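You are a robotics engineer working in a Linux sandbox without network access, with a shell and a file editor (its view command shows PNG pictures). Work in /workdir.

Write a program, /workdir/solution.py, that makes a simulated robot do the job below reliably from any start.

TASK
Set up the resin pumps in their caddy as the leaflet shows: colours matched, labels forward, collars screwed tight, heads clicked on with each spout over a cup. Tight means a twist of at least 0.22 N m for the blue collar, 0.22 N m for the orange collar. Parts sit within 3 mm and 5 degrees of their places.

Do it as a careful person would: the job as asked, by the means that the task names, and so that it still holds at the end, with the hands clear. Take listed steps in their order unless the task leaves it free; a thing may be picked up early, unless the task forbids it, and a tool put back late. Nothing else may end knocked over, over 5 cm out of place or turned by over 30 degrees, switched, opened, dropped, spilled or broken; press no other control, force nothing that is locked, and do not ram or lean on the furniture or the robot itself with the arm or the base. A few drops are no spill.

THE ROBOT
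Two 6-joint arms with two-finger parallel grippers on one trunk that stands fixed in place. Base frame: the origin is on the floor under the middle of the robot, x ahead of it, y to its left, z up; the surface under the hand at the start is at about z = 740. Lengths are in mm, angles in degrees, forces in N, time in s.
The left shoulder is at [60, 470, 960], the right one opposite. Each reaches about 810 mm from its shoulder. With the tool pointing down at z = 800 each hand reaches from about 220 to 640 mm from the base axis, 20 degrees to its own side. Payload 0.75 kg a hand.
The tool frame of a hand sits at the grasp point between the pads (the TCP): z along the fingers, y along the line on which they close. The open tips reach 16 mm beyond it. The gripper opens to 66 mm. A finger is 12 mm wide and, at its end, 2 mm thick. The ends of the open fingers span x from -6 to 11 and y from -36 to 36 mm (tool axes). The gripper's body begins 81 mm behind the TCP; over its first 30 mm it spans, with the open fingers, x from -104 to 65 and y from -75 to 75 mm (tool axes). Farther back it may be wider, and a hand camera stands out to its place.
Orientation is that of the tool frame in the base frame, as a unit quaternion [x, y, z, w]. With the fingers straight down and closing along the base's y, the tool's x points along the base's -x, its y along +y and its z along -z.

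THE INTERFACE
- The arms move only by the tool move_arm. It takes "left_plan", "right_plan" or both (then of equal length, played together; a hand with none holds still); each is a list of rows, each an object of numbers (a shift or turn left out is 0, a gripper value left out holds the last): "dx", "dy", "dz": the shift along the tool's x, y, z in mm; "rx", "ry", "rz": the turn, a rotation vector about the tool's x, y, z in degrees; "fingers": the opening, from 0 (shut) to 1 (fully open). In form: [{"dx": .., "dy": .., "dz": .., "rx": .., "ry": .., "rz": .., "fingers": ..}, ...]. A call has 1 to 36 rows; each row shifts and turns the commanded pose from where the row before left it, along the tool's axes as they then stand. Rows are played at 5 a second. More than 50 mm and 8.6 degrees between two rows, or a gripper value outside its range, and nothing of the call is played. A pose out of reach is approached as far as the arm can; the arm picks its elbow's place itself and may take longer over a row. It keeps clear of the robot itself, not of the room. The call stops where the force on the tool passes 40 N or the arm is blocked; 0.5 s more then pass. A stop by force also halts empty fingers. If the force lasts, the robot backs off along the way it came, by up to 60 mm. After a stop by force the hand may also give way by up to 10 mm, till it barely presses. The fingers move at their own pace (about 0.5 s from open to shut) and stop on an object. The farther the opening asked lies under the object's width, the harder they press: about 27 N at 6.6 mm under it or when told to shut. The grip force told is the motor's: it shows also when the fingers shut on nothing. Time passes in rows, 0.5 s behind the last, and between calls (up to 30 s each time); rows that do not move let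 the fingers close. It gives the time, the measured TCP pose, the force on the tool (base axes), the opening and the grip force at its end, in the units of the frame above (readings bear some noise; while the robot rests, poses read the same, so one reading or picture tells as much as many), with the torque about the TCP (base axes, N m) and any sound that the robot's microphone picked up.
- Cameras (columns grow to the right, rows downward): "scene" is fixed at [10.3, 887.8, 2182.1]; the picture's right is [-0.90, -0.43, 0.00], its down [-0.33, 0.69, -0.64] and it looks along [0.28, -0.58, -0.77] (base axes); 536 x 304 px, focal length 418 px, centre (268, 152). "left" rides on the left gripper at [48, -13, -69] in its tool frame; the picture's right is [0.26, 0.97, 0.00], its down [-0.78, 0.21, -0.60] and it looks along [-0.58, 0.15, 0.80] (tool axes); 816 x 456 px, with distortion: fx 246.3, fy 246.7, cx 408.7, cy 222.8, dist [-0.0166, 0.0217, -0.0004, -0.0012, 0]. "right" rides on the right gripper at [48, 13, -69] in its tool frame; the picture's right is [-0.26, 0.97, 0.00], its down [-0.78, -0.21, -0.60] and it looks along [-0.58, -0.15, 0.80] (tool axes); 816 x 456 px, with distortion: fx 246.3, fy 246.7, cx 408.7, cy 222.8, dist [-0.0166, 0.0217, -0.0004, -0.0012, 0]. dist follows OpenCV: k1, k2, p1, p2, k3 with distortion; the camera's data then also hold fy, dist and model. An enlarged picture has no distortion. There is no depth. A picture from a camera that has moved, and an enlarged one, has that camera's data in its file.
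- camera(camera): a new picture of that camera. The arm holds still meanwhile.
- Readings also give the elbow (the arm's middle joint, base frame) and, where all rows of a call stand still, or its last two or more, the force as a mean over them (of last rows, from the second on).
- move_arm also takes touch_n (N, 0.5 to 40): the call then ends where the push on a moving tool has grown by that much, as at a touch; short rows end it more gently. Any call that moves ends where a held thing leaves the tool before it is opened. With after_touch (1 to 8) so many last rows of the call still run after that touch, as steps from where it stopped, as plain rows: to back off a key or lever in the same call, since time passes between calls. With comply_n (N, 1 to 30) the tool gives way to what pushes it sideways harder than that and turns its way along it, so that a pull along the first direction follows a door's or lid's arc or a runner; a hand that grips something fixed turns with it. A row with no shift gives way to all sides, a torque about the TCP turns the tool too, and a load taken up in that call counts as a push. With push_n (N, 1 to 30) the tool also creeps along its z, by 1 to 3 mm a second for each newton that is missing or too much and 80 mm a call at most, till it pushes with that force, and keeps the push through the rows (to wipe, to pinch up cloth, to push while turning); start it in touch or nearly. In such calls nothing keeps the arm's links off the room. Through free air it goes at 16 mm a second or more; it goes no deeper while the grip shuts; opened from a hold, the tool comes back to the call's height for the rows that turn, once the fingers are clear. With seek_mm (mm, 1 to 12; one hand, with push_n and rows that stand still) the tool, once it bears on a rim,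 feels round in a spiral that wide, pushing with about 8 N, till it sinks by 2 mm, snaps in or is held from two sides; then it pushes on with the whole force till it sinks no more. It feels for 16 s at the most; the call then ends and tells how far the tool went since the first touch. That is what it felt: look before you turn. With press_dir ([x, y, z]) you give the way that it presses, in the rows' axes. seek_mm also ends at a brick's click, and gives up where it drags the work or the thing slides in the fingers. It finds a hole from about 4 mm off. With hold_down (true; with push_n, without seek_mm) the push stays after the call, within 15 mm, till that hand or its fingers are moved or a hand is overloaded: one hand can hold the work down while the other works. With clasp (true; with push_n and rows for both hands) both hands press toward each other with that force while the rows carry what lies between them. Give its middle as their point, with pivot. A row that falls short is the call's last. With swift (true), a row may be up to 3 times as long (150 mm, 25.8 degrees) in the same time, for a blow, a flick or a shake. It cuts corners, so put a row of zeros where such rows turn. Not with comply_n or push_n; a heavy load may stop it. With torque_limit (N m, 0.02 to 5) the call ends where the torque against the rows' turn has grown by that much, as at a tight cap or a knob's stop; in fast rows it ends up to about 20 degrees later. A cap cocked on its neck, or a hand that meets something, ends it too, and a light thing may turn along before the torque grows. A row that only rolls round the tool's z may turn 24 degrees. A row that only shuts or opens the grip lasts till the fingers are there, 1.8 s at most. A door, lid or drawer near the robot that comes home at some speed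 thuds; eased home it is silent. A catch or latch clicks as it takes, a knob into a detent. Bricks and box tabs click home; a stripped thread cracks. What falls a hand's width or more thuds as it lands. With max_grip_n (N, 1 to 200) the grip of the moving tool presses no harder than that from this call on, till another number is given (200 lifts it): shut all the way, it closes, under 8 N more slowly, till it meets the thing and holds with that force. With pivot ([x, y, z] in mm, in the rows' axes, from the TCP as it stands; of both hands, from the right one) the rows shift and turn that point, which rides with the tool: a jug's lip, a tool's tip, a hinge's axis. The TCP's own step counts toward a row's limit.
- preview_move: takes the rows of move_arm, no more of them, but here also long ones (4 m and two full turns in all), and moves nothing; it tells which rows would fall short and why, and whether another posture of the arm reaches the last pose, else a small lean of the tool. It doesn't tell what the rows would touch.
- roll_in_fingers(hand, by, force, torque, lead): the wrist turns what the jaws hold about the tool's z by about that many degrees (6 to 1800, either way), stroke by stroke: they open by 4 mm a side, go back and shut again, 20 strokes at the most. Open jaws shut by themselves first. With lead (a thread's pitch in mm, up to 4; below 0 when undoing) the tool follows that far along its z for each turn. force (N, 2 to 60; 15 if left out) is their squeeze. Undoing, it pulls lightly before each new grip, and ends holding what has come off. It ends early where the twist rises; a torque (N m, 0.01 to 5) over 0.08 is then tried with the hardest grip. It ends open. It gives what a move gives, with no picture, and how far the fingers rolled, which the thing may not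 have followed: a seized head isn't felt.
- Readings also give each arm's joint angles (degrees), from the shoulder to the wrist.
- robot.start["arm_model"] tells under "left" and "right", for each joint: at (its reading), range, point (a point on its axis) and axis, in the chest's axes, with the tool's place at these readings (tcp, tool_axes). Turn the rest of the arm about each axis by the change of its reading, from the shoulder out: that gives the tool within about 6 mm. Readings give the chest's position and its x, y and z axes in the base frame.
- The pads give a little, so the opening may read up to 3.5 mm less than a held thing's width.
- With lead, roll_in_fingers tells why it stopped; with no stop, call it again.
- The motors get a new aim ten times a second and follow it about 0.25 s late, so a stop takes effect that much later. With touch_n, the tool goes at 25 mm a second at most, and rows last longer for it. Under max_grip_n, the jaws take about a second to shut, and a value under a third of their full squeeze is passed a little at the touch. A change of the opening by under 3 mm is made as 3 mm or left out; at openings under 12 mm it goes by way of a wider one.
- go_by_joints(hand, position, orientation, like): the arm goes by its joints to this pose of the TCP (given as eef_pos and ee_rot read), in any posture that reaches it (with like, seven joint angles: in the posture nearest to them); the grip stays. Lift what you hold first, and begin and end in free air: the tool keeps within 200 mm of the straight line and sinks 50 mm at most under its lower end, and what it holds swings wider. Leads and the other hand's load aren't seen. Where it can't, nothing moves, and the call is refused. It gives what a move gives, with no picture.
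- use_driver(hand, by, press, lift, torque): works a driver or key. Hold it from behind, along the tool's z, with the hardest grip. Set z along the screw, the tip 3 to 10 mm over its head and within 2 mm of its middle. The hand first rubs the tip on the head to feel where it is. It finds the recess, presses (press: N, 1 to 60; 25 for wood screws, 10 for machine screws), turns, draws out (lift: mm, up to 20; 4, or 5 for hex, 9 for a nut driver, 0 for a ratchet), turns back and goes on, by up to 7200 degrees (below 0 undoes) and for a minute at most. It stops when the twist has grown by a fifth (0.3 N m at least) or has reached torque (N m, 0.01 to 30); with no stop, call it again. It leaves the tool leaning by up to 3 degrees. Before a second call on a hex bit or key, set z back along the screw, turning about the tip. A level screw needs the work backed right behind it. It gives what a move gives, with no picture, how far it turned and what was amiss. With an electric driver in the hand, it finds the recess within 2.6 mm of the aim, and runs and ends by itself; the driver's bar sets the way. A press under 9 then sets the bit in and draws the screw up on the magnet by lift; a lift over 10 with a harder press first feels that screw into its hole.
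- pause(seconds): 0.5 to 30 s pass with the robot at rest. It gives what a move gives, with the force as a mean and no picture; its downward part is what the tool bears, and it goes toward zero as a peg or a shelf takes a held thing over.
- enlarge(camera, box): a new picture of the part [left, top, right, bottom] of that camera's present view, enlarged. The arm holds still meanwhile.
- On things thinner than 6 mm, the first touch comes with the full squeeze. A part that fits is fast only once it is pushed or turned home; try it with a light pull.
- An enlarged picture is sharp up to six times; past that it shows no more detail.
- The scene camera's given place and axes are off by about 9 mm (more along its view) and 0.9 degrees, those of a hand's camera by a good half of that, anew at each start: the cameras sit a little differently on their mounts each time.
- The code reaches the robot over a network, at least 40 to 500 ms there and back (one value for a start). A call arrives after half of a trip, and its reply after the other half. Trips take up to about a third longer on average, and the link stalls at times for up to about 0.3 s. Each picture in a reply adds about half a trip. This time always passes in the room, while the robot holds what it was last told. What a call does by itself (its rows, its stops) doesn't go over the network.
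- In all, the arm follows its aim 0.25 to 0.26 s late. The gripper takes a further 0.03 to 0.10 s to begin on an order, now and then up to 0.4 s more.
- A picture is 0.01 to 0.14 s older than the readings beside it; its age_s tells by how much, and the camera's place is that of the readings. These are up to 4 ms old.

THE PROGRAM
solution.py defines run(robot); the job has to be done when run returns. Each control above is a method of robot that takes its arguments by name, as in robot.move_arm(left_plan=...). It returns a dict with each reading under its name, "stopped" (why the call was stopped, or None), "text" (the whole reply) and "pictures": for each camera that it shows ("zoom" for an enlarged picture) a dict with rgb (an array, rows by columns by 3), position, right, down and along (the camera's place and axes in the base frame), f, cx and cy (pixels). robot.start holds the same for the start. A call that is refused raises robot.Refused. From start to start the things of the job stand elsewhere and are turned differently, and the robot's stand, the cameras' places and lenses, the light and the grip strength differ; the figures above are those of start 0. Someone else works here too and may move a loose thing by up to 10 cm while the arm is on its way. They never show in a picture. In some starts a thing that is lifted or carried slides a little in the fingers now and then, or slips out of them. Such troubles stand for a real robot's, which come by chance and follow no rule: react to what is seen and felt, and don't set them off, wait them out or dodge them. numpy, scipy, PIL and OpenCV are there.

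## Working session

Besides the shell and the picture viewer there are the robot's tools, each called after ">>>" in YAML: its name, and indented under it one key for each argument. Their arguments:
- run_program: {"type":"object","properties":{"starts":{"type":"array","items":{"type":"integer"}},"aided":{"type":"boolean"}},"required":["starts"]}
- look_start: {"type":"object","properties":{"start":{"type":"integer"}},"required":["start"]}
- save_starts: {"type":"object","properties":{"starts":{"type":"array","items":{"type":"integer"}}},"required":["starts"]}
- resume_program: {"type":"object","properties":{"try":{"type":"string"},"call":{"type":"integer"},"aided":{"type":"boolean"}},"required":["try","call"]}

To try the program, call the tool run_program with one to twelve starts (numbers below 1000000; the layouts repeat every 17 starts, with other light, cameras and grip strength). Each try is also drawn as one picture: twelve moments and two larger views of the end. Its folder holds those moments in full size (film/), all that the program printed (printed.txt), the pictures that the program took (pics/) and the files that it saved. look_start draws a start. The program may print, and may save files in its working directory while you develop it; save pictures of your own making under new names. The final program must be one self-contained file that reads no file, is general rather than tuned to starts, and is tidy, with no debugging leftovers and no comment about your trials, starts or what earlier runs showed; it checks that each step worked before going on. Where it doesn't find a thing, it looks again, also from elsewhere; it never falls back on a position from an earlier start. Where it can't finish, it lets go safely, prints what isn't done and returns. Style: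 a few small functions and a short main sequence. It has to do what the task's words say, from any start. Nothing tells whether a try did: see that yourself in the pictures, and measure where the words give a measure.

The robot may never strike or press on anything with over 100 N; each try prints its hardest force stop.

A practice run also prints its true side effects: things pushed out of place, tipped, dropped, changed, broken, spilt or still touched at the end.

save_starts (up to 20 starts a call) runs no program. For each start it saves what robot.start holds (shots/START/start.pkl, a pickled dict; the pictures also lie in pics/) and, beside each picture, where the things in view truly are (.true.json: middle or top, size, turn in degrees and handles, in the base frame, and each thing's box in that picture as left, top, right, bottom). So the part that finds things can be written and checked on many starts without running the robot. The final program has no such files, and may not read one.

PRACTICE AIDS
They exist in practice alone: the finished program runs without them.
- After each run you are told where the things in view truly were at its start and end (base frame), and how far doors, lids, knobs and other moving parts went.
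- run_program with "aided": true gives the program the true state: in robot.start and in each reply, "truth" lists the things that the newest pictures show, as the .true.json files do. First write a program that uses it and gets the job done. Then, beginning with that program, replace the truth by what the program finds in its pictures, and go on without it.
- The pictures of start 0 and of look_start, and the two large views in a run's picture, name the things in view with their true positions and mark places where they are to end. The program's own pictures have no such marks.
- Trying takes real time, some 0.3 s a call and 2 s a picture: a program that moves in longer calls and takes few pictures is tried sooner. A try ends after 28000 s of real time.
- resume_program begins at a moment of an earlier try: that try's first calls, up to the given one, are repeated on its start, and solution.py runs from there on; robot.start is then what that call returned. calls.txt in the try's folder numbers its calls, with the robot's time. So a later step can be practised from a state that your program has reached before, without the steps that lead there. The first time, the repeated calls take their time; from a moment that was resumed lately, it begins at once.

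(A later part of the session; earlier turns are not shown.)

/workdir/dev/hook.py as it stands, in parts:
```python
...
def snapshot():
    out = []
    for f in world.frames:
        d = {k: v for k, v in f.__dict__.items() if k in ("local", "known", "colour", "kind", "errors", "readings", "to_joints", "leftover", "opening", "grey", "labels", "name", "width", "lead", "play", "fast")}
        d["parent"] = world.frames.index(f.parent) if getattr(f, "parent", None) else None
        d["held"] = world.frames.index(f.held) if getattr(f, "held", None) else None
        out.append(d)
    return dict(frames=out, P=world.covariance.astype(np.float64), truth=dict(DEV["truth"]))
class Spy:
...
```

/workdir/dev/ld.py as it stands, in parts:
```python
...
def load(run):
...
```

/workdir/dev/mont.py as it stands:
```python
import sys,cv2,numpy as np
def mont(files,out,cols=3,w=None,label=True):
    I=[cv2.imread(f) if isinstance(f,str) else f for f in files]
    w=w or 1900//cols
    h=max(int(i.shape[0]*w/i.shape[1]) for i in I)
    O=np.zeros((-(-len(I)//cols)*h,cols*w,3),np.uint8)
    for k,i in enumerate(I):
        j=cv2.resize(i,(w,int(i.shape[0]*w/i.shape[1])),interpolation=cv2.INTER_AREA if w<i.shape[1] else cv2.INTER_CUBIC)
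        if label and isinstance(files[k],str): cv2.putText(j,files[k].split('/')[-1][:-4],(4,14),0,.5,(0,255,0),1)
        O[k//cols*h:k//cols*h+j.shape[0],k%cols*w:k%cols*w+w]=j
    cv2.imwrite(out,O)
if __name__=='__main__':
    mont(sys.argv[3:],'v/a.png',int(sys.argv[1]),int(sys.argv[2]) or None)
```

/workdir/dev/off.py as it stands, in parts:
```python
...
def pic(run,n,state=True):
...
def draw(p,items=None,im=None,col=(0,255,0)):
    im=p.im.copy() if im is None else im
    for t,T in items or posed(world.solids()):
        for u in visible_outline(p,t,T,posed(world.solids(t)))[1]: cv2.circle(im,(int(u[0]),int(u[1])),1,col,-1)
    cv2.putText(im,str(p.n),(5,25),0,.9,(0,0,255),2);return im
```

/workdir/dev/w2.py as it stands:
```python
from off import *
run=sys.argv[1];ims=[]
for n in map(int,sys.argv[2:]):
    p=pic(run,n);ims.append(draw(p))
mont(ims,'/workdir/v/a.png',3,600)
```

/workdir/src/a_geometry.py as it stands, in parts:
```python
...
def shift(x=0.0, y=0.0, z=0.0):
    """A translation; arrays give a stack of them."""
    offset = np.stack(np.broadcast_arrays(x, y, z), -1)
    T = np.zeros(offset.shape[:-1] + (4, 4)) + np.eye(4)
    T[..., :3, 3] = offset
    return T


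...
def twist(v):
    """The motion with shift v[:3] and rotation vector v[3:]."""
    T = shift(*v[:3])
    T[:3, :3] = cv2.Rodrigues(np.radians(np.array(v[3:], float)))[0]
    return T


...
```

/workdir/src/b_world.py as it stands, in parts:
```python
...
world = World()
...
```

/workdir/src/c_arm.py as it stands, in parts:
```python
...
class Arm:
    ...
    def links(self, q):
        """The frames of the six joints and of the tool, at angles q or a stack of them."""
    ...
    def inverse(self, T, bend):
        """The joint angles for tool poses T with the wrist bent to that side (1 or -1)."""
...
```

View /workdir/v/a.png

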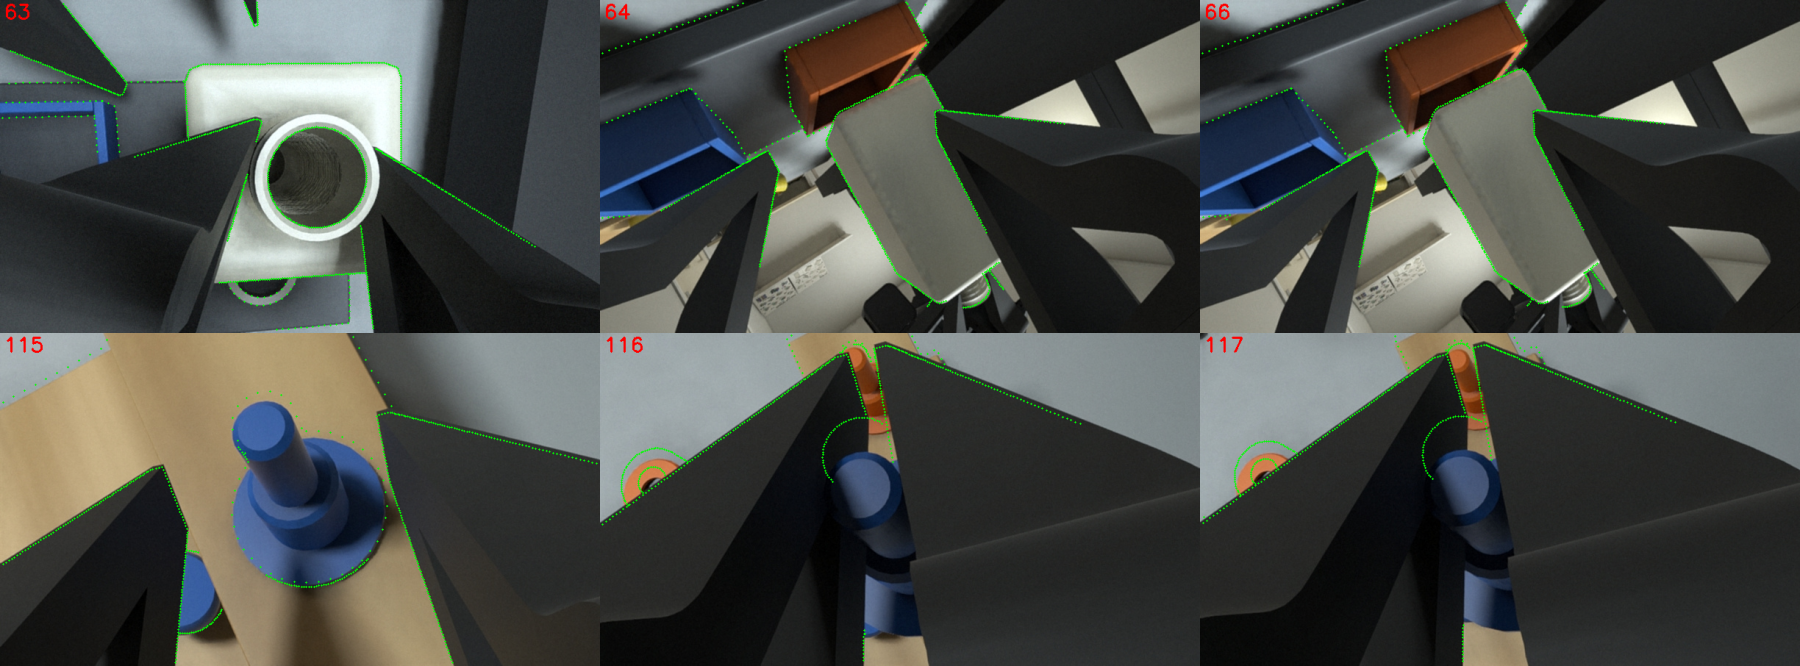

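```bash
cd /workdir/dev && cat > w10.py <<'E'
"""aims against readings: w10.py RUN side c0 c1"""
from off import *
np.set_printoptions(precision=2,suppress=True,linewidth=220)
def trace(run,side):
    calls,start=pickle.load(open(f'/workdir/runs/{run}/calls.pkl','rb'))
    arm=[a for a in world.arms if a.name==side][0]
    def pose(r):
        T=shift(*r[side+'_eef_pos']);T[:3,:3]=Rotation.from_quat(r[side+'_ee_rot']).as_matrix();return T
    def ang(r): return np.delete(r[side+'_joint angles'],2)*np.array([-arm.side,1,1,-arm.side,1,-arm.side])
    T=pose(start);out=[]
    for c,(n,k,r) in enumerate(calls,1):
        if n!='move_arm' or side+'_plan' not in k: continue
        for row in k[side+'_plan']: T=T@twist([row.get(x,0) for x in ("dx","dy","dz","rx","ry","rz")])
        q=ang(r);reset=bool(r['stopped']) or 'out of reach' in r['text'] or 'comply_n' in k
        if reset: T=pose(r)
        qs=np.array([arm.inverse(T,b) for b in (1,-1)]);a=qs[np.nan_to_num(np.abs(qs-q).max(1),nan=999).argmin()]
        out.append((c,q,a,np.array(r[side+'_force']),reset,len(k[side+'_plan']),r))
    return arm,out
if __name__=='__main__':
    run,side,c0,c1=sys.argv[1],sys.argv[2],int(sys.argv[3]),int(sys.argv[4])
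    arm,out=trace(run,side);pq=pa=None
    for c,q,a,F,reset,n,r in out:
        if c0<=c<=c1: print(c,n,'q',q,'dq',q-pq,'daim',a-pa,'lead',a-q,'F',F,'R'*reset)
        pq,pa=q,a
E
python3 w10.py 025_start8 left 154 193; python3 - <<'E'
import pickle
for n in (59,63,65,67):
    d=pickle.load(open(f'/workdir/runs/025_start8/p{n:03d}.pkl','rb'))
    print([(f['play'].round(2),f['lead'].round(2)) for f in d['frames'] if f.get('name')=='left'])
E
```

```text
154 7 q [-63.5  33.2  76.7  12.2  98.2  26.1] dq [ 0.1 -3.3 -2.  -0.1  5.9  1.4] daim [-0.   -3.45 -3.65  0.14  6.7   2.03] lead [ 0.15 -0.95 -0.98  0.37  0.63  0.37] F [ 0.1 -1.5 -7.8] 
156 32 q [ -63.5   42.7   54.3  -19.1   59.4 -138.7] dq [   0.     9.5  -22.4  -31.3  -38.8 -164.8] daim [  -0.39   10.12  -21.4   -32.21  -40.04 -165.06] lead [-0.23 -0.33  0.02 -0.54 -0.6   0.11] F [-5.8 14.2 -4.8] 
162 4 q [ -63.6   42.3   59.1  -20.3   55.2 -136.2] dq [-0.1 -0.4  4.8 -1.2 -4.2  2.5] daim [-0.   -2.08  5.13 -1.46 -4.19  2.99] lead [-0.14 -2.01  0.35 -0.8  -0.59  0.6 ] F [  8.5 -16.   -5.2] 
163 4 q [ -63.6   42.1   58.4  -20.5   55.6 -136.5] dq [ 0.  -0.2 -0.7 -0.2  0.4 -0.3] daim [ 0.01 -0.22 -1.15 -0.2   0.48 -0.69] lead [-0.13 -2.04 -0.09 -0.81 -0.51  0.21] F [ 4.5 -6.9 -6.7] 
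166 3 q [ -63.6   42.1   58.4  -20.6   55.1 -136.1] dq [ 0.   0.   0.  -0.1 -0.5  0.4] daim [-0.01  1.71 -0.09  0.3  -0.53  0.69] lead [-0.14 -0.33 -0.18 -0.4  -0.54  0.5 ] F [-4.  10.1 -4.2] 
167 3 q [ -63.6   42.1   58.4  -20.6   55.1 -136.1] dq [0. 0. 0. 0. 0. 0.] daim [-0.    0.3  -0.01 -0.3  -0.15  0.1 ] lead [-0.14 -0.02 -0.19 -0.7  -0.69  0.59] F [-4.4 11.  -3.3] 
168 24 q [ -63.6   42.3   58.3  -21.1   54.8 -135.8] dq [ 0.   0.2 -0.1 -0.5 -0.3  0.3] daim [-0.    0.    0.    0.    0.2  -0.43] lead [-0.14 -0.22 -0.09 -0.2  -0.2  -0.13] F [ 0.5  0.6 -2.8] 
169 3 q [ -63.6   42.3   58.3  -21.1   54.6 -135.8] dq [ 0.   0.   0.   0.  -0.2  0. ] daim [ 0.    0.3  -0.01 -0.05 -0.44  0.62] lead [-0.14  0.08 -0.09 -0.24 -0.44  0.49] F [-0.3  1.1 -2.2] 
170 4 q [ -63.7   42.4   58.5  -20.6   54.  -135.8] dq [-0.1  0.1  0.2  0.5 -0.6  0. ] daim [ 0.   -0.74  0.04 -0.01 -0.02  0.01] lead [-0.04 -0.77 -0.26 -0.75  0.14  0.5 ] F [ 1.4 -2.1 -3.8] 
171 3 q [ -63.7   42.3   58.5  -20.6   54.5 -135.8] dq [ 0.  -0.1  0.   0.   0.5  0. ] daim [ 0.    0.   -0.24  0.31  0.46 -0.64] lead [-0.04 -0.67 -0.5  -0.45  0.11 -0.14] F [-0.3  1.6 -4.3] 
174 4 q [ -63.5   42.    58.1  -20.5   55.8 -136.5] dq [ 0.2 -0.3 -0.4  0.1  1.3 -0.7] daim [ 0.51 -1.73  0.02 -0.02  0.81 -0.48] lead [ 0.26 -2.1  -0.08 -0.56 -0.39  0.08] F [ 0.8 -1.2 -8.4] 
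177 3 q [ -63.5   42.    58.1  -20.7   55.4 -136.1] dq [ 0.   0.   0.  -0.2 -0.4  0.4] daim [-0.01  1.78 -0.06  0.01 -0.35  0.68] lead [ 0.25 -0.32 -0.14 -0.36 -0.33  0.36] F [-0.2 -0.3 -2.1] 
178 3 q [ -63.5   42.    58.1  -20.8   55.1 -135.9] dq [ 0.   0.   0.  -0.1 -0.3  0.2] daim [-0.    0.3  -0.01 -0.23 -0.15  0.1 ] lead [ 0.25 -0.02 -0.15 -0.49 -0.18  0.26] F [ 0.6 -3.2 -1.4] 
179 23 q [ -63.5   42.2   58.   -21.    55.3 -135.8] dq [ 0.   0.2 -0.1 -0.2  0.2  0.1] daim [-0.    0.    0.   -0.06  0.12 -0.48] lead [ 0.25 -0.22 -0.05 -0.34 -0.26 -0.32] F [-0.5  3.3 -2.6] 
180 3 q [ -63.4   42.2   58.   -21.    55.2 -135.8] dq [ 0.1  0.   0.   0.  -0.1  0. ] daim [-0.    0.3  -0.   -0.04 -0.27  0.61] lead [ 0.15  0.07 -0.05 -0.39 -0.44  0.29] F [-2.4  3.3 -1.6] 
181 4 q [ -63.4   42.2   58.   -20.8   55.3 -135.7] dq [0.  0.  0.  0.2 0.1 0.1] daim [ 0.   -0.7   0.03 -0.   -0.01  0.01] lead [ 0.15 -0.62 -0.03 -0.59 -0.55  0.2 ] F [-0.6  1.  -3.3] 
182 3 q [ -63.4   42.2   58.2  -20.7   55.  -135.7] dq [ 0.   0.   0.2  0.1 -0.3  0. ] daim [-0.    0.01  0.58 -0.06 -0.2   0.09] lead [ 0.15 -0.62  0.36 -0.75 -0.45  0.29] F [ 2.6 -3.3 -2.4] 
185 3 q [ -63.4   42.2   58.7  -20.5   55.3 -136.6] dq [ 0.   0.   0.5  0.2  0.3 -0.9] daim [-0.35  0.    0.25  0.39  0.46 -1.2 ] lead [-0.2  -0.61  0.11 -0.55 -0.29 -0.01] F [ 4.5 -6.3 -1.2] 
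186 3 q [ -63.5   42.2   58.6  -20.7   55.2 -136.2] dq [-0.1  0.  -0.1 -0.2 -0.1  0.4] daim [-0.07 -0.01 -0.82 -0.26  0.05  0.59] lead [-0.17 -0.62 -0.6  -0.61 -0.14  0.18] F [-3.4  7.8 -5.5] 
189 3 q [ -63.5   42.2   58.3  -20.7   55.2 -136.2] dq [ 0.   0.  -0.3  0.   0.   0. ] daim [-0.    0.32 -0.01 -0.1  -0.38  0.17] lead [-0.17 -0.3  -0.31 -0.71 -0.52  0.34] F [-6.8 12.5 -4. ] 
190 23 q [ -63.6   42.3   57.9  -20.9   55.6 -136.2] dq [-0.1  0.1 -0.4 -0.2  0.4  0. ] daim [-0.    0.    0.    0.    0.21 -0.38] lead [-0.07 -0.4   0.09 -0.51 -0.71 -0.03] F [-3.9  9.9 -4.3] 
191 3 q [ -63.6   42.7   57.8  -20.9   55.5 -136.2] dq [ 0.   0.4 -0.1  0.  -0.1  0. ] daim [-0.    0.41 -0.02 -0.04 -0.27  0.47] lead [-0.07 -0.4   0.17 -0.56 -0.87  0.44] F [-6.1 14.4 -3.5] 
192 3 q [ -63.6   42.8   57.8  -20.9   55.1 -136.2] dq [ 0.   0.1  0.   0.  -0.4  0. ] daim [-0.    0.3  -0.01 -0.04 -0.15  0.1 ] lead [-0.07 -0.19  0.16 -0.6  -0.62  0.53] F [-2.   7.6 -1.9] 
193 4 q [ -63.6   42.8   57.7  -20.9   55.  -136.2] dq [ 0.   0.  -0.1  0.  -0.1  0. ] daim [ 0.   -0.68  0.04 -0.01 -0.02  0.01] lead [-0.07 -0.87  0.29 -0.61 -0.54  0.54] F [ 1.8 -2.9 -2.7] 
[(array([0.19, 0.63, 0.34, 0.1 , 0.16, 0.28]), array([-0.19,  0.63, -0.34, -0.1 , -0.16, -0.28]))]
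[(array([0.19, 0.68, 0.27, 0.1 , 0.13, 0.24]), array([-0.09, -0.68, -0.27, -0.1 ,  0.13, -0.24]))]
[(array([0.19, 0.73, 0.27, 0.13, 0.09, 0.29]), array([-0.09,  0.73, -0.27,  0.13,  0.09, -0.29]))]
[(array([0.19, 0.72, 0.27, 0.13, 0.09, 0.29]), array([ 0.19, -0.72, -0.27,  0.03,  0.09, -0.29]))]
```

```bash
cd /workdir/dev && cat > w11.py <<'E'
from w10 import *
rows=[]
for s in (0,1,3,5,6,8):
  for side in('left','right'):
    arm,out=trace(f'025_start{s}',side)
    for (c0,q0,a0,F0,r0,*_),(c1,q1,a1,F1,r1,*_),(c2,q2,a2,F2,r2,_,r) in zip(out,out[1:],out[2:]):
        if r1 or r2 or norm(q2-q1)>14: continue
        d1,d2=q1-q0,q2-q1
        L=arm.links(q2);tip=L[-1][:3,3];
        reach=norm((0.25*L[2][:3,3]+0.45*L[3][:3,3]+0.3*tip-arm.shoulder)[:2]); fore=(0.6*L[3][:3,3]+0.4*tip-L[2][:3,3])@L[0][:3,0]
        for j in range(6):
            if d1[j]*d2[j]<0 and min(abs(d1[j]),abs(d2[j]))>0.25:
                rows.append((s,arm.side,j,reach,fore,20<r[side+'_gripper_width']<28.5 and r[side+'_finger_force']>10,((a2-q2)-(a1-q1))[j]*np.sign(d2[j])/2))
rows=np.array(rows,float)
for j in range(6):
    R=rows[rows[:,2]==j];print('joint',j,len(R),'median',np.median(R[:,-1]).round(2),'by start/side',[np.median(R[(R[:,0]==s)&(R[:,1]==d),-1]).round(2) for s in(0,1,3,5,8) for d in(1,-1)])
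    if j in(0,1,2):
        col=3 if j<2 else 4
        for lo in range(100,600,60):
            S=R[(R[:,col]>=lo)&(R[:,col]<lo+60)]
            if len(S)>2: print('   ',lo,len(S),np.percentile(S[:,-1],(15,50,85)), 'loaded',S[S[:,5]>0,-1].round(1)[:12])
E
python3 w11.py 2>&1 | sed 's/np.float64//g'
```

```text
numpy/_core/fromnumeric.py:3860: RuntimeWarning: Mean of empty slice.
  return _methods._mean(a, axis=axis, dtype=dtype,
numpy/_core/_methods.py:144: RuntimeWarning: invalid value encountered in scalar divide
  ret = ret.dtype.type(ret / rcount)
joint 0 69 median 0.21 by start/side [(0.21), (0.22), (0.17), (0.26), (0.29), (0.19), (nan), (0.26), (0.16), (0.1)]
    220 5 [0.11 0.15 0.24] loaded []
    280 9 [0.25 0.28 0.33] loaded [0.3]
    340 24 [0.13 0.2  0.27] loaded [0.]
    400 22 [0.14 0.21 0.3 ] loaded [0.2 0.2 0.1 0.2 0.1]
    460 9 [0.05 0.11 0.26] loaded []
joint 1 95 median 0.65 by start/side [(0.72), (0.69), (0.71), (0.61), (0.46), (0.61), (0.97), (0.56), (0.72), (0.76)]
    220 3 [0.46 0.46 0.53] loaded []
    280 19 [-0.08  0.49  0.53] loaded [-0.1  0.5 -0.1  0.   0.7]
    340 32 [0.37 0.63 0.77] loaded [0.7 0.9 0.8 0.9 0.6 0.8]
    400 29 [0.6  0.72 0.8 ] loaded [0.9 0.8 0.7 0.9 1. ]
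    460 12 [0.71 0.79 0.84] loaded [0.7 1.1 0.8]
joint 2 121 median 0.37 by start/side [(0.2), (0.49), (0.47), (0.42), (0.42), (0.3), (0.08), (0.42), (0.26), (0.29)]
    100 3 [0.01 0.3  0.33] loaded [-0.1]
    160 13 [-0.06  0.22  0.42] loaded [0.3 0.3 0.2 0.4]
    220 33 [0.22 0.44 0.55] loaded [-0.   0.5  0.4  0.5  0.4 -0.1  0.8  0.3]
    280 69 [0.15 0.36 0.58] loaded [0.5 0.5 0.4 0.5 0.2 0.2]
    340 3 [0.37 0.43 0.61] loaded [0.3]
joint 3 174 median 0.01 by start/side [(0.04), (0.04), (-0.02), (-0.03), (-0.0), (0.01), (-0.04), (0.07), (0.06), (0.01)]
joint 4 183 median 0.04 by start/side [(0.07), (0.0), (0.05), (0.04), (0.04), (0.0), (0.23), (0.01), (0.06), (-0.02)]
joint 5 172 median 0.17 by start/side [(0.19), (0.19), (0.15), (0.05), (0.23), (0.18), (nan), (0.28), (0.17), (0.2)]
```

```bash
cd /workdir/dev && W=130 ./lg 025_start1 580 601 | grep -v "PIC\|pump q"; W=130 ./lg 025_start1 606 624| grep -v "PIC\|pump q"; W=130 ./lg 025_start1 660 671 | grep -v "PIC\|pump q"; grep -E "^\[(59[0-9]|60[0-9]) .*PIC" ../runs/025_start1/log.txt
```

```text
[580] orange head q 0.95 seen 0.87 chi 0 [-5.9 2.3 -0.7] tilt 1/1 yaw 91/-179
[581] orange head q 0.92 seen 0.84 chi 1 [-5.8 2.2 -1. ] tilt 0/1 yaw 91/-179
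[581] fine [-2.1 0.2 -3. ] z 930.8
[582] left 3 [299.2, -118.0, 964.8] F [-1.6, 4.1, 0.3] w 23.9 
[582] fine [-0. 0. -3.] z 931.2
[583] left 3 [299.2, -118.7, 962.6] F [-3.0, 5.8, 0.5] w 23.9 
[583] fine [-0. 0. -3.] z 929.0
[584] left 3 [299.6, -119.8, 963.2] F [-0.4, -0.1, 2.9] w 23.9 
[584] >> wiggle left 
[585] left 31 [298.6, -120.2, 957.8] F [0.8, 0.1, 0.9] w 23.9 
[585] fine [0.1 2.4 0. ] z 924.2
[586] left 3 [298.3, -118.5, 955.8] F [0.0, 0.0, 1.2] w 23.9 
[586] fine [0.3 0.9 -3. ] z 922.2
[587] left 3 [299.1, -117.5, 954.8] F [-1.5, 3.3, 1.2] w 23.9 
[587] fine [-0.4 0. -3. ] z 921.2
[588] left 3 [297.4, -118.0, 952.1] F [-3.3, 4.6, 1.1] w 23.9 
[588] fine [1. 0.4 0. ] z 918.6
[589] left 3 [298.2, -117.5, 950.6] F [-3.4, 5.9, 1.3] w 23.9 
[589] fine [0.3 -0.1 -3. ] z 917.0
[590] left 3 [297.7, -117.7, 945.2] F [-6.6, 11.1, -0.6] w 23.9 
[590] fine [0. -0. -3.] z 911.7
[591] left 3 [297.9, -118.5, 945.2] F [-0.6, 0.9, 2.0] w 23.9 
[591] fine [0. 0. -3.] z 911.7
[592] left 3 [298.6, -119.2, 943.9] F [-0.6, 2.1, 3.5] w 23.9 
[592] fine [0. 0. -3.] z 910.4
[593] left 3 [298.3, -119.0, 941.9] F [-6.6, 10.5, 0.4] w 23.9 
[593] fine [0. 0. -3.] z 908.4
[594] left 3 [298.4, -119.4, 941.9] F [-4.3, 8.1, 3.7] w 23.9 
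[595] left 4 [298.5, -119.3, 942.3] F [0.2, -0.2, 2.2] w 23.9 
[595] << ease_down 2.2
[596] right 11 [277.7, -488.6, 1001.0] F [5.2, -0.1, 1.9] w 66.1 
[596] >> let_go left 43.9
[597] left 2 [299.4, -119.1, 941.8] F [0.0, 0.8, 1.2] w 43.9 
[598] left 6 [305.1, -91.4, 977.2] F [6.7, -12.1, -0.9] w 43.9 
[598] >> locate orange head 1
[599] left 18 [273.7, 477.3, 995.7] F [5.9, -1.3, 1.5] w 43.9 
[600] right 13 [310.8, -119.5, 996.5] F [-4.3, -7.1, -1.1] w 66.1 
[601] orange head q 0.87 seen 0.87 chi 5 [-5.8 1.5 -0.1] tilt 6/6 yaw 90/-180
[601] SITS orange head [1.1 3.7 6.1 -0.9]
[601] >> aim_spout orange head
[601] >> locate orange head 2
[606] right 23 [299.5, -101.5, 995.6] F [-5.7, -9.3, -3.5] w 12.1 
[607] orange head q 0.80 seen 0.49 chi 4 [-5.5 1.4 -0.1] tilt 6/6 yaw 90/-180
[608] right 5 [296.8, -99.8, 976.1] F [0.7, 1.6, 3.7] w 12.1 
[609] orange head q 0.74 seen 0.32 chi 1 [-5.6 1.4 -0. ] tilt 6/6 yaw 90/-180
[610] right 5 [298.1, -104.0, 955.4] F [0.0, 0.3, 2.5] w 12.1 
[611] right 4 [299.2, -102.4, 956.0] F [-0.2, -0.4, -5.1] w 12.1 
[611] fine [-0.3 -1.2 0. ] z 939.8
[612] right 3 [299.7, -104.1, 956.5] F [0.4, 0.5, -4.4] w 12.1 
[612] fine [-0.6 0.1 -3. ] z 940.3
[613] right 3 [298.8, -103.7, 955.0] F [-4.8, -6.5, -1.3] w 12.1 
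[613] fine [0.1 -0.2 -3. ] z 938.9
[614] right 3 [299.6, -103.7, 953.3] F [-3.8, -5.9, 0.4] w 12.1 
[614] fine [-0. -0. -3.] z 937.2
[615] right 3 [300.1, -102.8, 950.4] F [-5.6, -8.4, 0.1] w 12.1 
[615] fine [-0. -0. -3.] z 934.4
[616] right 3 [300.4, -102.4, 950.3] F [-2.7, -4.8, 3.4] w 12.1 
[617] right 4 [300.2, -102.7, 950.6] F [-2.0, -1.6, -1.3] w 12.1 
[617] << ease_down 2.5
[618] right 7 [301.2, -101.8, 948.2] F [-0.5, 0.1, 18.3] w 12.1 
[619] right 7 [300.6, -102.4, 948.7] F [-2.5, -3.6, -1.7] w 12.1 
[620] right 8 [301.5, -101.2, 948.0] F [0.8, 2.1, 24.9] w 12.1 
[621] right 8 [301.1, -101.8, 948.6] F [-1.0, -1.1, -1.4] w 12.1 
[622] right 9 [301.6, -101.6, 948.0] F [0.1, 2.3, 29.6] w 12.1 
[623] right 9 [301.0, -102.8, 948.8] F [-2.6, -2.3, -1.8] w 12.1 
[624] right 6 [301.4, -99.4, 996.4] F [0.6, -0.9, -4.8] w 12.1 
[624] !! click_on the orange head does not click
[624] 
[624] >> recover
[624] >> install orange head orange
[624] >> locate orange head 1
[660] right 5 [297.0, -101.3, 977.0] F [0.3, 0.4, 2.5] w 12.1 
[661] orange head q 0.80 seen 0.32 chi 3 [-6.2 1.7 0.1] tilt 6/7 yaw 90/180
[662] right 3 [296.6, -100.8, 973.3] F [-1.3, -1.1, 2.5] w 12.1 
[663] right 4 [298.7, -102.1, 956.4] F [0.2, 1.8, 2.3] w 12.1 
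[663] fine [-0.3 -0.9 -3. ] z 940.3
[664] right 3 [298.7, -103.9, 952.9] F [0.9, 1.5, 3.0] w 12.1 
[664] fine [-0.1 0.4 -3. ] z 936.9
[665] right 3 [298.1, -104.9, 949.0] F [-3.1, -4.0, 2.3] w 12.1 
[665] fine [0.4 1.2 0. ] z 933.2
[666] right 3 [298.4, -104.3, 949.1] F [-2.9, -4.4, 5.5] w 12.1 
[666] fine [0.1 0.8 -3. ] z 933.2
[667] right 3 [298.6, -103.5, 949.2] F [-3.6, -4.6, 9.8] w 12.1 
[667] fine [-0. 0. -3.] z 933.3
[668] right 3 [298.7, -103.1, 949.2] F [-2.7, -3.6, 12.7] w 12.1 
[669] right 4 [298.7, -101.9, 949.6] F [-1.1, 0.0, 5.8] w 12.1 
[669] << ease_down 3.4
[670] right 7 [298.6, -101.6, 949.2] F [0.0, 1.6, 30.6] w 12.1 heard: snap
[671] right 7 [298.2, -102.7, 949.3] F [-2.9, -4.3, 4.6] w 12.1 
[601 t1172] PIC 169 right f 1021
[603 t1173] PIC 170 right f 1059
[605 t1177] PIC 171 right f 688
[607 t1183] PIC 172 right f 856
[609 t1185] PIC 173 right f 789
```

```bash
cd /workdir/dev && grep -h -E "SITS .* head|snap" ../runs/02[0-5]_*/log.txt | cut -c1-150; W=130 ./lg 025_start1 642 650 | grep -v "PIC\|pump q"; W=130 ./lg 025_start1 672 676 | grep -v "PIC\|pump q"; python3 w2.py 025_start1 169 170 171 172 173 184
```

```text
[28 t1192] SITS blue head [ 320.2 -148.3  178.1 -140.2]
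[53 t770] SITS blue head [ 324.2 -147.2  178.4 -140.4]
[101 t860] SITS blue head [ 1.5  1.1  1.9 -0.7]
[105 t864] SITS blue head [ 1.6  1.1  1.7 -0.7]
[122 t889]     move_arm right 6 {} [393.0, -118.6, 950.4] F [-1.4, -1.3, 18.0] w 12.5  heard: snap
[141 t919] SITS blue head [ 1.4  1.   1.7 -0.9]
[468 t1025] SITS blue head [ 270.4 -153.8    1.8  -84.1]
[503 t1086] SITS blue head [  0.5   1.4   4.5 -12.2]
[536 t1142]     move_arm right 8 {} [380.3, -99.7, 950.9] F [2.2, 3.2, 26.1] w 12.6  heard: snap
[544 t1158] SITS orange head [ 473.9 -170.2    1.4   72.1]
[580 t1218] SITS orange head [0.1 0.5 0.5 0.8]
[595 t1243]     move_arm right 7 {} [271.3, -96.6, 952.5] F [-2.7, -2.6, 21.5] w 12.2  heard: snap
[485 t975] SITS blue head [ 279.6 -160.1   14.8  103.7]
[520 t1028] SITS blue head [ 2.   1.2  1.2 -1. ]
[535 t1052]     move_arm right 9 {} [411.2, -109.0, 948.6] F [-0.8, -0.6, 22.4] w 11.9  heard: snap
[543 t1067] SITS orange head [ 403.5 -141.5  178.9 -107.5]
[601 t1172] SITS orange head [ 1.1  3.7  6.1 -0.9]
[626 t1213] SITS orange head [ 0.9  3.4  5.7 -0.7]
[652 t1252] SITS orange head [ 1.   2.3  6.3 -0.9]
[670 t1277]     move_arm right 7 {} [298.6, -101.6, 949.2] F [0.0, 1.6, 30.6] w 12.1  heard: snap
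[555 t1109] SITS blue head [ 290.1 -138.6  177.6  -75.4]
[601 t1199] SITS blue head [0.9 1.  1.  0.6]
[618 t1225]     move_arm right 8 {} [398.9, -111.4, 947.7] F [-5.2, -3.5, 18.9] w 11.7  heard: snap
[628 t1238] SITS orange head [ 358.3 -147.5   91.   -77.5]
[675 t1328] SITS orange head [1.7 2.4 1.6 0. ]
[692 t1354]     move_arm right 7 {} [288.2, -119.4, 947.5] F [1.2, 2.2, 28.2] w 12.3  heard: snap
[642] right 3 [298.7, -103.1, 948.9] F [-4.4, -6.8, 11.0] w 12.2 
[643] right 4 [298.7, -102.2, 949.2] F [0.9, 3.6, 8.6] w 12.2 
[643] << ease_down 2.8
[644] right 7 [298.7, -103.8, 948.5] F [-0.8, -0.2, 29.2] w 12.2 
[645] right 7 [298.2, -104.4, 949.0] F [-2.6, -4.0, 2.6] w 12.2 
[646] right 8 [298.4, -104.2, 948.6] F [-3.6, -5.4, 28.2] w 12.2 
[647] right 8 [298.2, -104.4, 949.0] F [-5.1, -7.0, 1.6] w 12.2 
[648] right 9 [298.5, -104.1, 948.5] F [-3.5, -4.1, 32.8] w 12.2 
[649] right 9 [298.2, -104.3, 949.0] F [-2.4, -3.5, 2.0] w 12.2 
[650] right 6 [297.3, -98.7, 992.5] F [0.0, -1.1, -5.4] w 12.1 
[650] !! click_on the orange head does not click
[650] 
[650] >> recover
[650] >> install orange head orange
[650] >> locate orange head 1
[672] right 7 [298.4, -97.4, 993.0] F [-0.2, -0.8, -4.6] w 12.1 
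[672] >> aim_spout orange head
[672] >> locate orange head 2
[673] right 4 [296.2, -63.7, 1006.5] F [-4.1, -9.4, -2.3] w 65.9 
[674] orange head q 0.88 seen 0.83 chi 8 [-6.5 2.1 -1.1] tilt 5/0 yaw 88/179
[675] right 9 [350.3, -116.0, 982.8] F [0.8, 1.0, 2.9] w 65.9 
[676] orange head q 0.87 seen 0.86 chi 14 [-6.3 2.2 -1.2] tilt 3/0 yaw 90/179
[676] SITS spout -0.9670155556706906
[676] >> install blue cup blue
[676] >> locate blue cup 1
```

View /workdir/v/a.png

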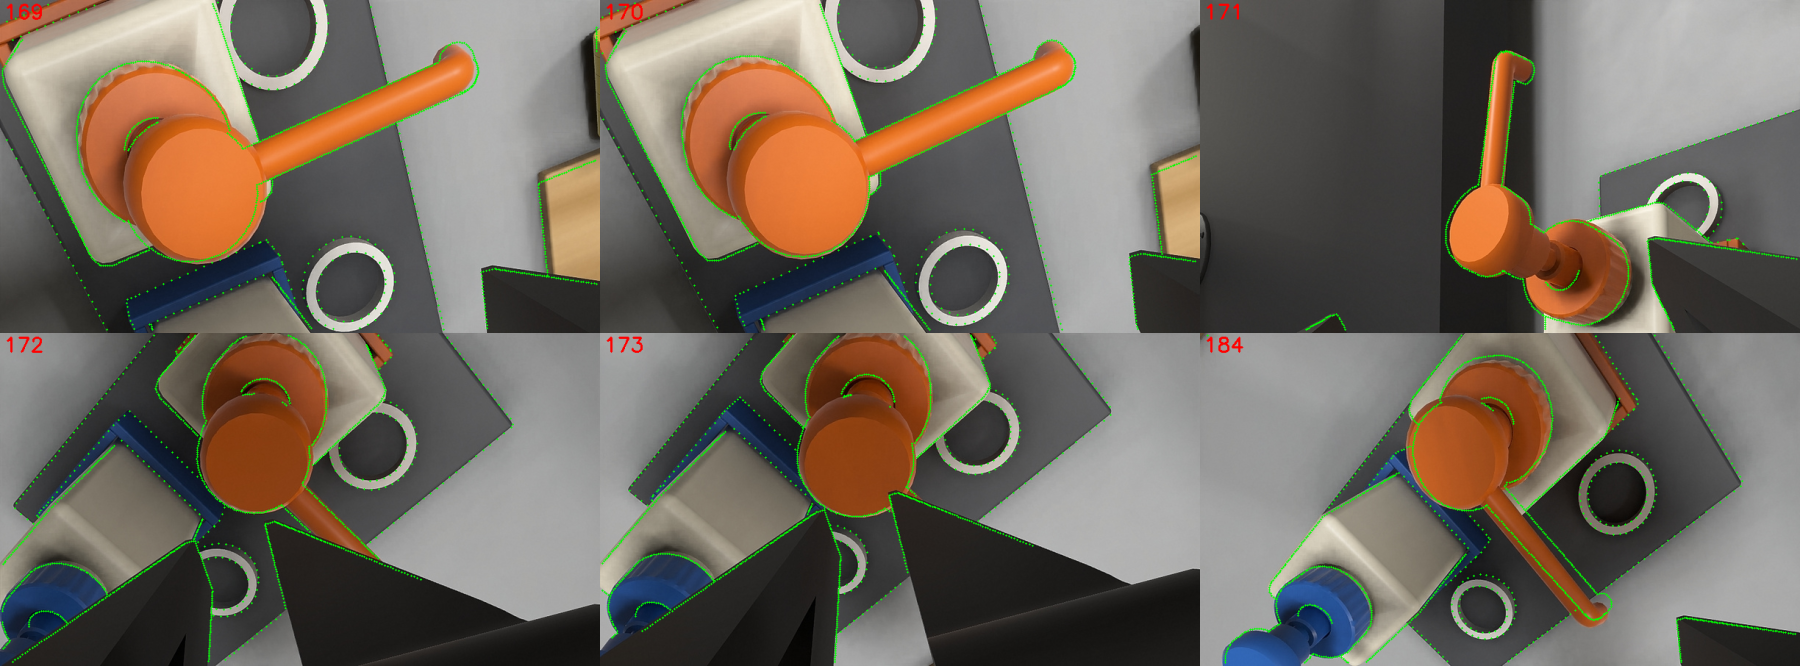

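```bash
cd /workdir/dev && ./ls_ 025_start5 134 | cut -c1-900; ls ../runs/025_start5/s*.pkl ../runs/017_start7/s*.pkl; grep -n "no grip" ../runs/017_start7/log.txt ../runs/025_start5/log.txt | head -4
```

```text
[134] !! install the left arm cannot go straight there [134] recover [149] ease -0.4 
[151] install orange bottle [153] SITS orange bottle [177.2 -15.4 0.2 1.7] [153] plan 0.6 right w27.4 h300 lean-50 at[1.9 -3.3 122.2] None [289.6 -117.6 756. ] [187] ease -0.4 [192] SITS orange bottle [0.5 -0.2 0.1 -0.2] 
[192] install bottle [197] SITS blue bottle [368.1 12.5 89.9 46.5] [197] plan 8.9 left w56.0 h180 lean-120 at[0. 0. 55.] w27.4 h300 lean-70 at[0. 0. 119.] [399.3 -121.4 756. ] [208] hand_over left 27.4 [252] ease 0.2 [257] SITS blue bottle [0.8 0.3 0.1 -0.1] 
[257] install blue pump blue [259] SITS blue pump [323.1 -12.4 0.2 -0. ] [259] plan 0.6 right w8.0 h0 lean-50 at[0. 0. 27.] None [399.9 -120.9 884.3] [289] ease 1.3 [294] SITS blue pump [1.9 -1.3 0.2 -0. ] 
[294] install orange pump orange [296] SITS orange pump [339.3 -12. 0.1 -0. ] [296] plan 0.6 right w8.0 h0 lean-50 at[0. 0. 27.] None [289.9 -117.8 883.8] [326] ease 1.4 [331] SITS orange pump [2.4 0.8 0.3 0. ] 
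[331] install blue collar blue [333] SITS blue collar [188.6 -130.7 0.3 0. ] [333] plan 2.9 right w35.7 h165 lean-40 at[-3.1 0.8 13.8] None [399.1 -118.4 879. ] [366] ease -0.0 [371] SITS blue collar [2. 1. 0.2 -0. ] 
[371] tighten blue collar [416] SITS screwed True 1.7687874670628627 0.42595504156039915 
[416] install orange collar orange [418] SITS orange collar [453.7 -134.3 18.8 -0. ] 
[418] !! install no grip takes the orange collar to its place [418] recover 
[418] install orange collar orange [420] SITS orange collar [453.7 -134.2 18.8 -0. ] 
[420] !! install no grip takes the orange collar to its place [420] recover 
[420] install orange collar orange [422] SITS orange collar [453.7 -134.2 18.8 -0. ] 
[422] !! install no grip takes the orange collar to its place [422] recover 
[422] install orange collar orange [424] SITS orange collar [453.7 -134.2 18.8 -0. ] 
[424] !! install no grip takes the orange collar to its place [424] recover [425] real 481 
../runs/017_start7/s109.pkl
../runs/017_start7/s127.pkl
../runs/017_start7/s179.pkl
../runs/017_start7/s305.pkl
../runs/017_start7/s346.pkl
../runs/017_start7/s384.pkl
../runs/017_start7/s386.pkl
../runs/017_start7/s388.pkl
../runs/017_start7/s390.pkl
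../runs/025_start5/s083.pkl
../runs/025_start5/s114.pkl
../runs/025_start5/s151.pkl
../runs/025_start5/s192.pkl
../runs/025_start5/s257.pkl
../runs/025_start5/s294.pkl
../runs/025_start5/s331.pkl
../runs/025_start5/s371.pkl
../runs/025_start5/s416.pkl
../runs/025_start5/s418.pkl
../runs/025_start5/s420.pkl
../runs/025_start5/s422.pkl
../runs/017_start7/log.txt:765:[386 t733] !! plan_transfer no grip takes the blue collar to its place
../runs/017_start7/log.txt:766:[386 t733] !! install no grip takes the blue collar to its place
../runs/017_start7/log.txt:775:[388 t739] !! plan_transfer no grip takes the blue collar to its place
../runs/017_start7/log.txt:776:[388 t739] !! install no grip takes the blue collar to its place
```

```bash
cd /workdir/dev && python3 w7.py 025_start5 418 collar orange 2>&1 | cut -c1-170; python3 w7.py 017_start7 386 collar blue 2>&1 | cut -c1-170; grep PIC ../runs/025_start5/log.txt | tail -2;  grep PIC ../runs/017_start7/log.txt | tail -2; python3 - <<'E'
import cv2,glob,numpy as np
from off import *
ims=[]
for run in('025_start5','017_start7'):
    n=len(glob.glob(f'/workdir/runs/{run}/p[0-9]*.pkl'))
    p=pic(run,n);ims.append(draw(p))
for s in (5,7):
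    ims.append(cv2.imread(glob.glob(f'/workdir/shots/{s}/pics/*right.png')[0]))
mont(ims,'/workdir/v/a.png',2,800)
E
```

```text
[ 599.6 -451.2  747.5] [ 0.3 -0.2  0.9] in rack [[ 94.9 111.7  15.9]] rack [ 488.1 -360.4  740. ] -88.64853482960754
left reachable 0 clear 0
right reachable 543 clear 0
[31.4  4.3  3.7] (16, 68) [ 0.1  0.7 -0.7] [-2.3 27.9 16.  -2. ] [ 625.1 -462.4  742.3] 2.3463020474969993
[33.5  1.   3.4] (4, 44) [ 0.1  0.7 -0.7] [  7.7 -27.9  16.   -2. ] [ 622.2 -465.5  739. ] 2.3463020474970016
[15.5  0.8  5.9] (4, 41) [ 0.2  0.8 -0.6] [  7.7 -27.9  16.   -2. ] [ 622.9 -464.   738.8] 2.3947122368898865
[28.   0.7  0.9] (16, 67) [ 0.1  0.7 -0.7] [-2.3 27.9 16.  -2. ] [ 625.5 -459.   738.7] 1.6269480602547486
[23.9 -0.5 -0. ] (3, 38) [ 0.4  0.7 -0.5] [ 28. -56. -45.   8.] [ 600.4 -535.5  747.5] 2.0366660012832436
[24.7 -0.8 -1.2] (16, 65) [-0.   0.6 -0.8] [ 15.3 -46.4 -22.    8. ] [ 572.2 -440.   805.3] 2.399407107768954
[ 3.  -1.1 -1.6] (11, 57) [-0.1  0.1 -1. ] [-26. -33. -45.   8.] [ 590.3 -420.3  807.9] 2.1560569525595614
[24.2 -1.4 -1.8] (4, 47) [-0.   0.6 -0.8] [-16.   46.4 -22.    8. ] [ 572.6 -439.5  805.6] 2.399407107768955
[19.4 -2.2  3.4] (4, 40) [ 0.2  0.8 -0.6] [  7.7 -27.9  16.   -2. ] [ 623.8 -460.1  735.8] 1.67478197601001
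[29.9 -2.6  0.8] (4, 43) [ 0.1  0.7 -0.7] [  7.7 -27.9  16.   -2. ] [ 622.6 -462.1  735.4] 1.6269480602547486
[26.4 -1.3 -2.6] (15, 71) [ 0.3  0.7 -0.7] [ 15.3 -46.4 -22.    8. ] [ 569.7 -438.   803.1] 1.804927599053144
[14.6 -2.7  8. ] (10, 57) [-0.1  0.1 -1. ] [-100.  -23. -102.    8.] [ 539.3 -393.6  873. ] 1.7176214732044495
[ 619.8 -255.4  746.3] [0.2 0.2 1. ] in rack [[-98.8 115.6  14.8]] rack [ 512.5 -359.7  739.9] -86.43711753123497
left reachable 0 clear 0
right reachable 325 clear 0
[ 1.9 -4.4 -3.4] (11, 74) [ 0.7 -0.4 -0.6] [-100.  -23. -102.    8.] [ 484.7 -189.8  743.6] 2.2772583147978254
[-3.4 -4.7 -3.2] (2, 47) [ 0.2  0.1 -1. ] [ 26.  -17.3 -83.    8. ] [ 585.  -287.   840.5] 2.0609909564578186
[-4.3 -4.8 -1.6] (2, 49) [ 0.1 -0.  -1. ] [ 26.  -17.3 -83.    8. ] [ 598.9 -279.7  842.6] 2.9700213916466764
[-3.4 -4.9 -4. ] (11, 68) [ 0.4 -0.3 -0.8] [ 26.  75. -73.   8.] [ 586.7 -298.8  855.5] 2.348008894582013
[ 2.3 -5.  -1.6] (15, 62) [ 0.   0.1 -1. ] [ -85.3   23.  -108.7    8. ] [ 568.8 -334.4  868. ] 3.9889303963355385
[-4.3 -4.5 -5. ] (1, 48) [ 0.1 -0.1 -1. ] [ 28. -33. -45.   8.] [ 596.6 -287.7  801.8] 2.870046608171201
[13.6 -5.  -4. ] (10, 69) [ 0.5 -0.5 -0.7] [ 28.  56. -45.   8.] [ 590.2 -281.5  820.5] 2.181331744002661
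[-5.2 -4.8 -5. ] (1, 49) [ 0.1 -0.1 -1. ] [ 28. -33. -45.   8.] [ 596.  -287.2  806.7] 3.051205742505698
[-5.2 -5.3 -5. ] (12, 66) [ 0.5 -0.2 -0.9] [-26.  33. -45.   8.] [ 577.  -279.5  789.2] 1.0527447839845347
[-3.9 -5.3 -4.3] (11, 63) [ 0.3 -0.3 -0.9] [ 20.  58. -73.   8.] [ 603.3 -288.9  842.6] 2.3717315565511914
[-4.3 -5.1 -5.4] (11, 66) [ 0.4 -0.3 -0.8] [  4.7  64.3 -99.    8. ] [ 564.7 -280.5  855.7] 1.4611782121399721
[-5.4 -4.9 -2. ] (15, 64) [ 0.2  0.2 -1. ] [ -56.    11.5 -122.     8. ] [ 567.4 -320.2  865.4] 1.490681319830486
[422 t806] PIC 122 right f 864
[424 t812] PIC 123 right f 857
[390 t744] PIC 127 right f 1080
[392 t750] PIC 128 right f 1089
```

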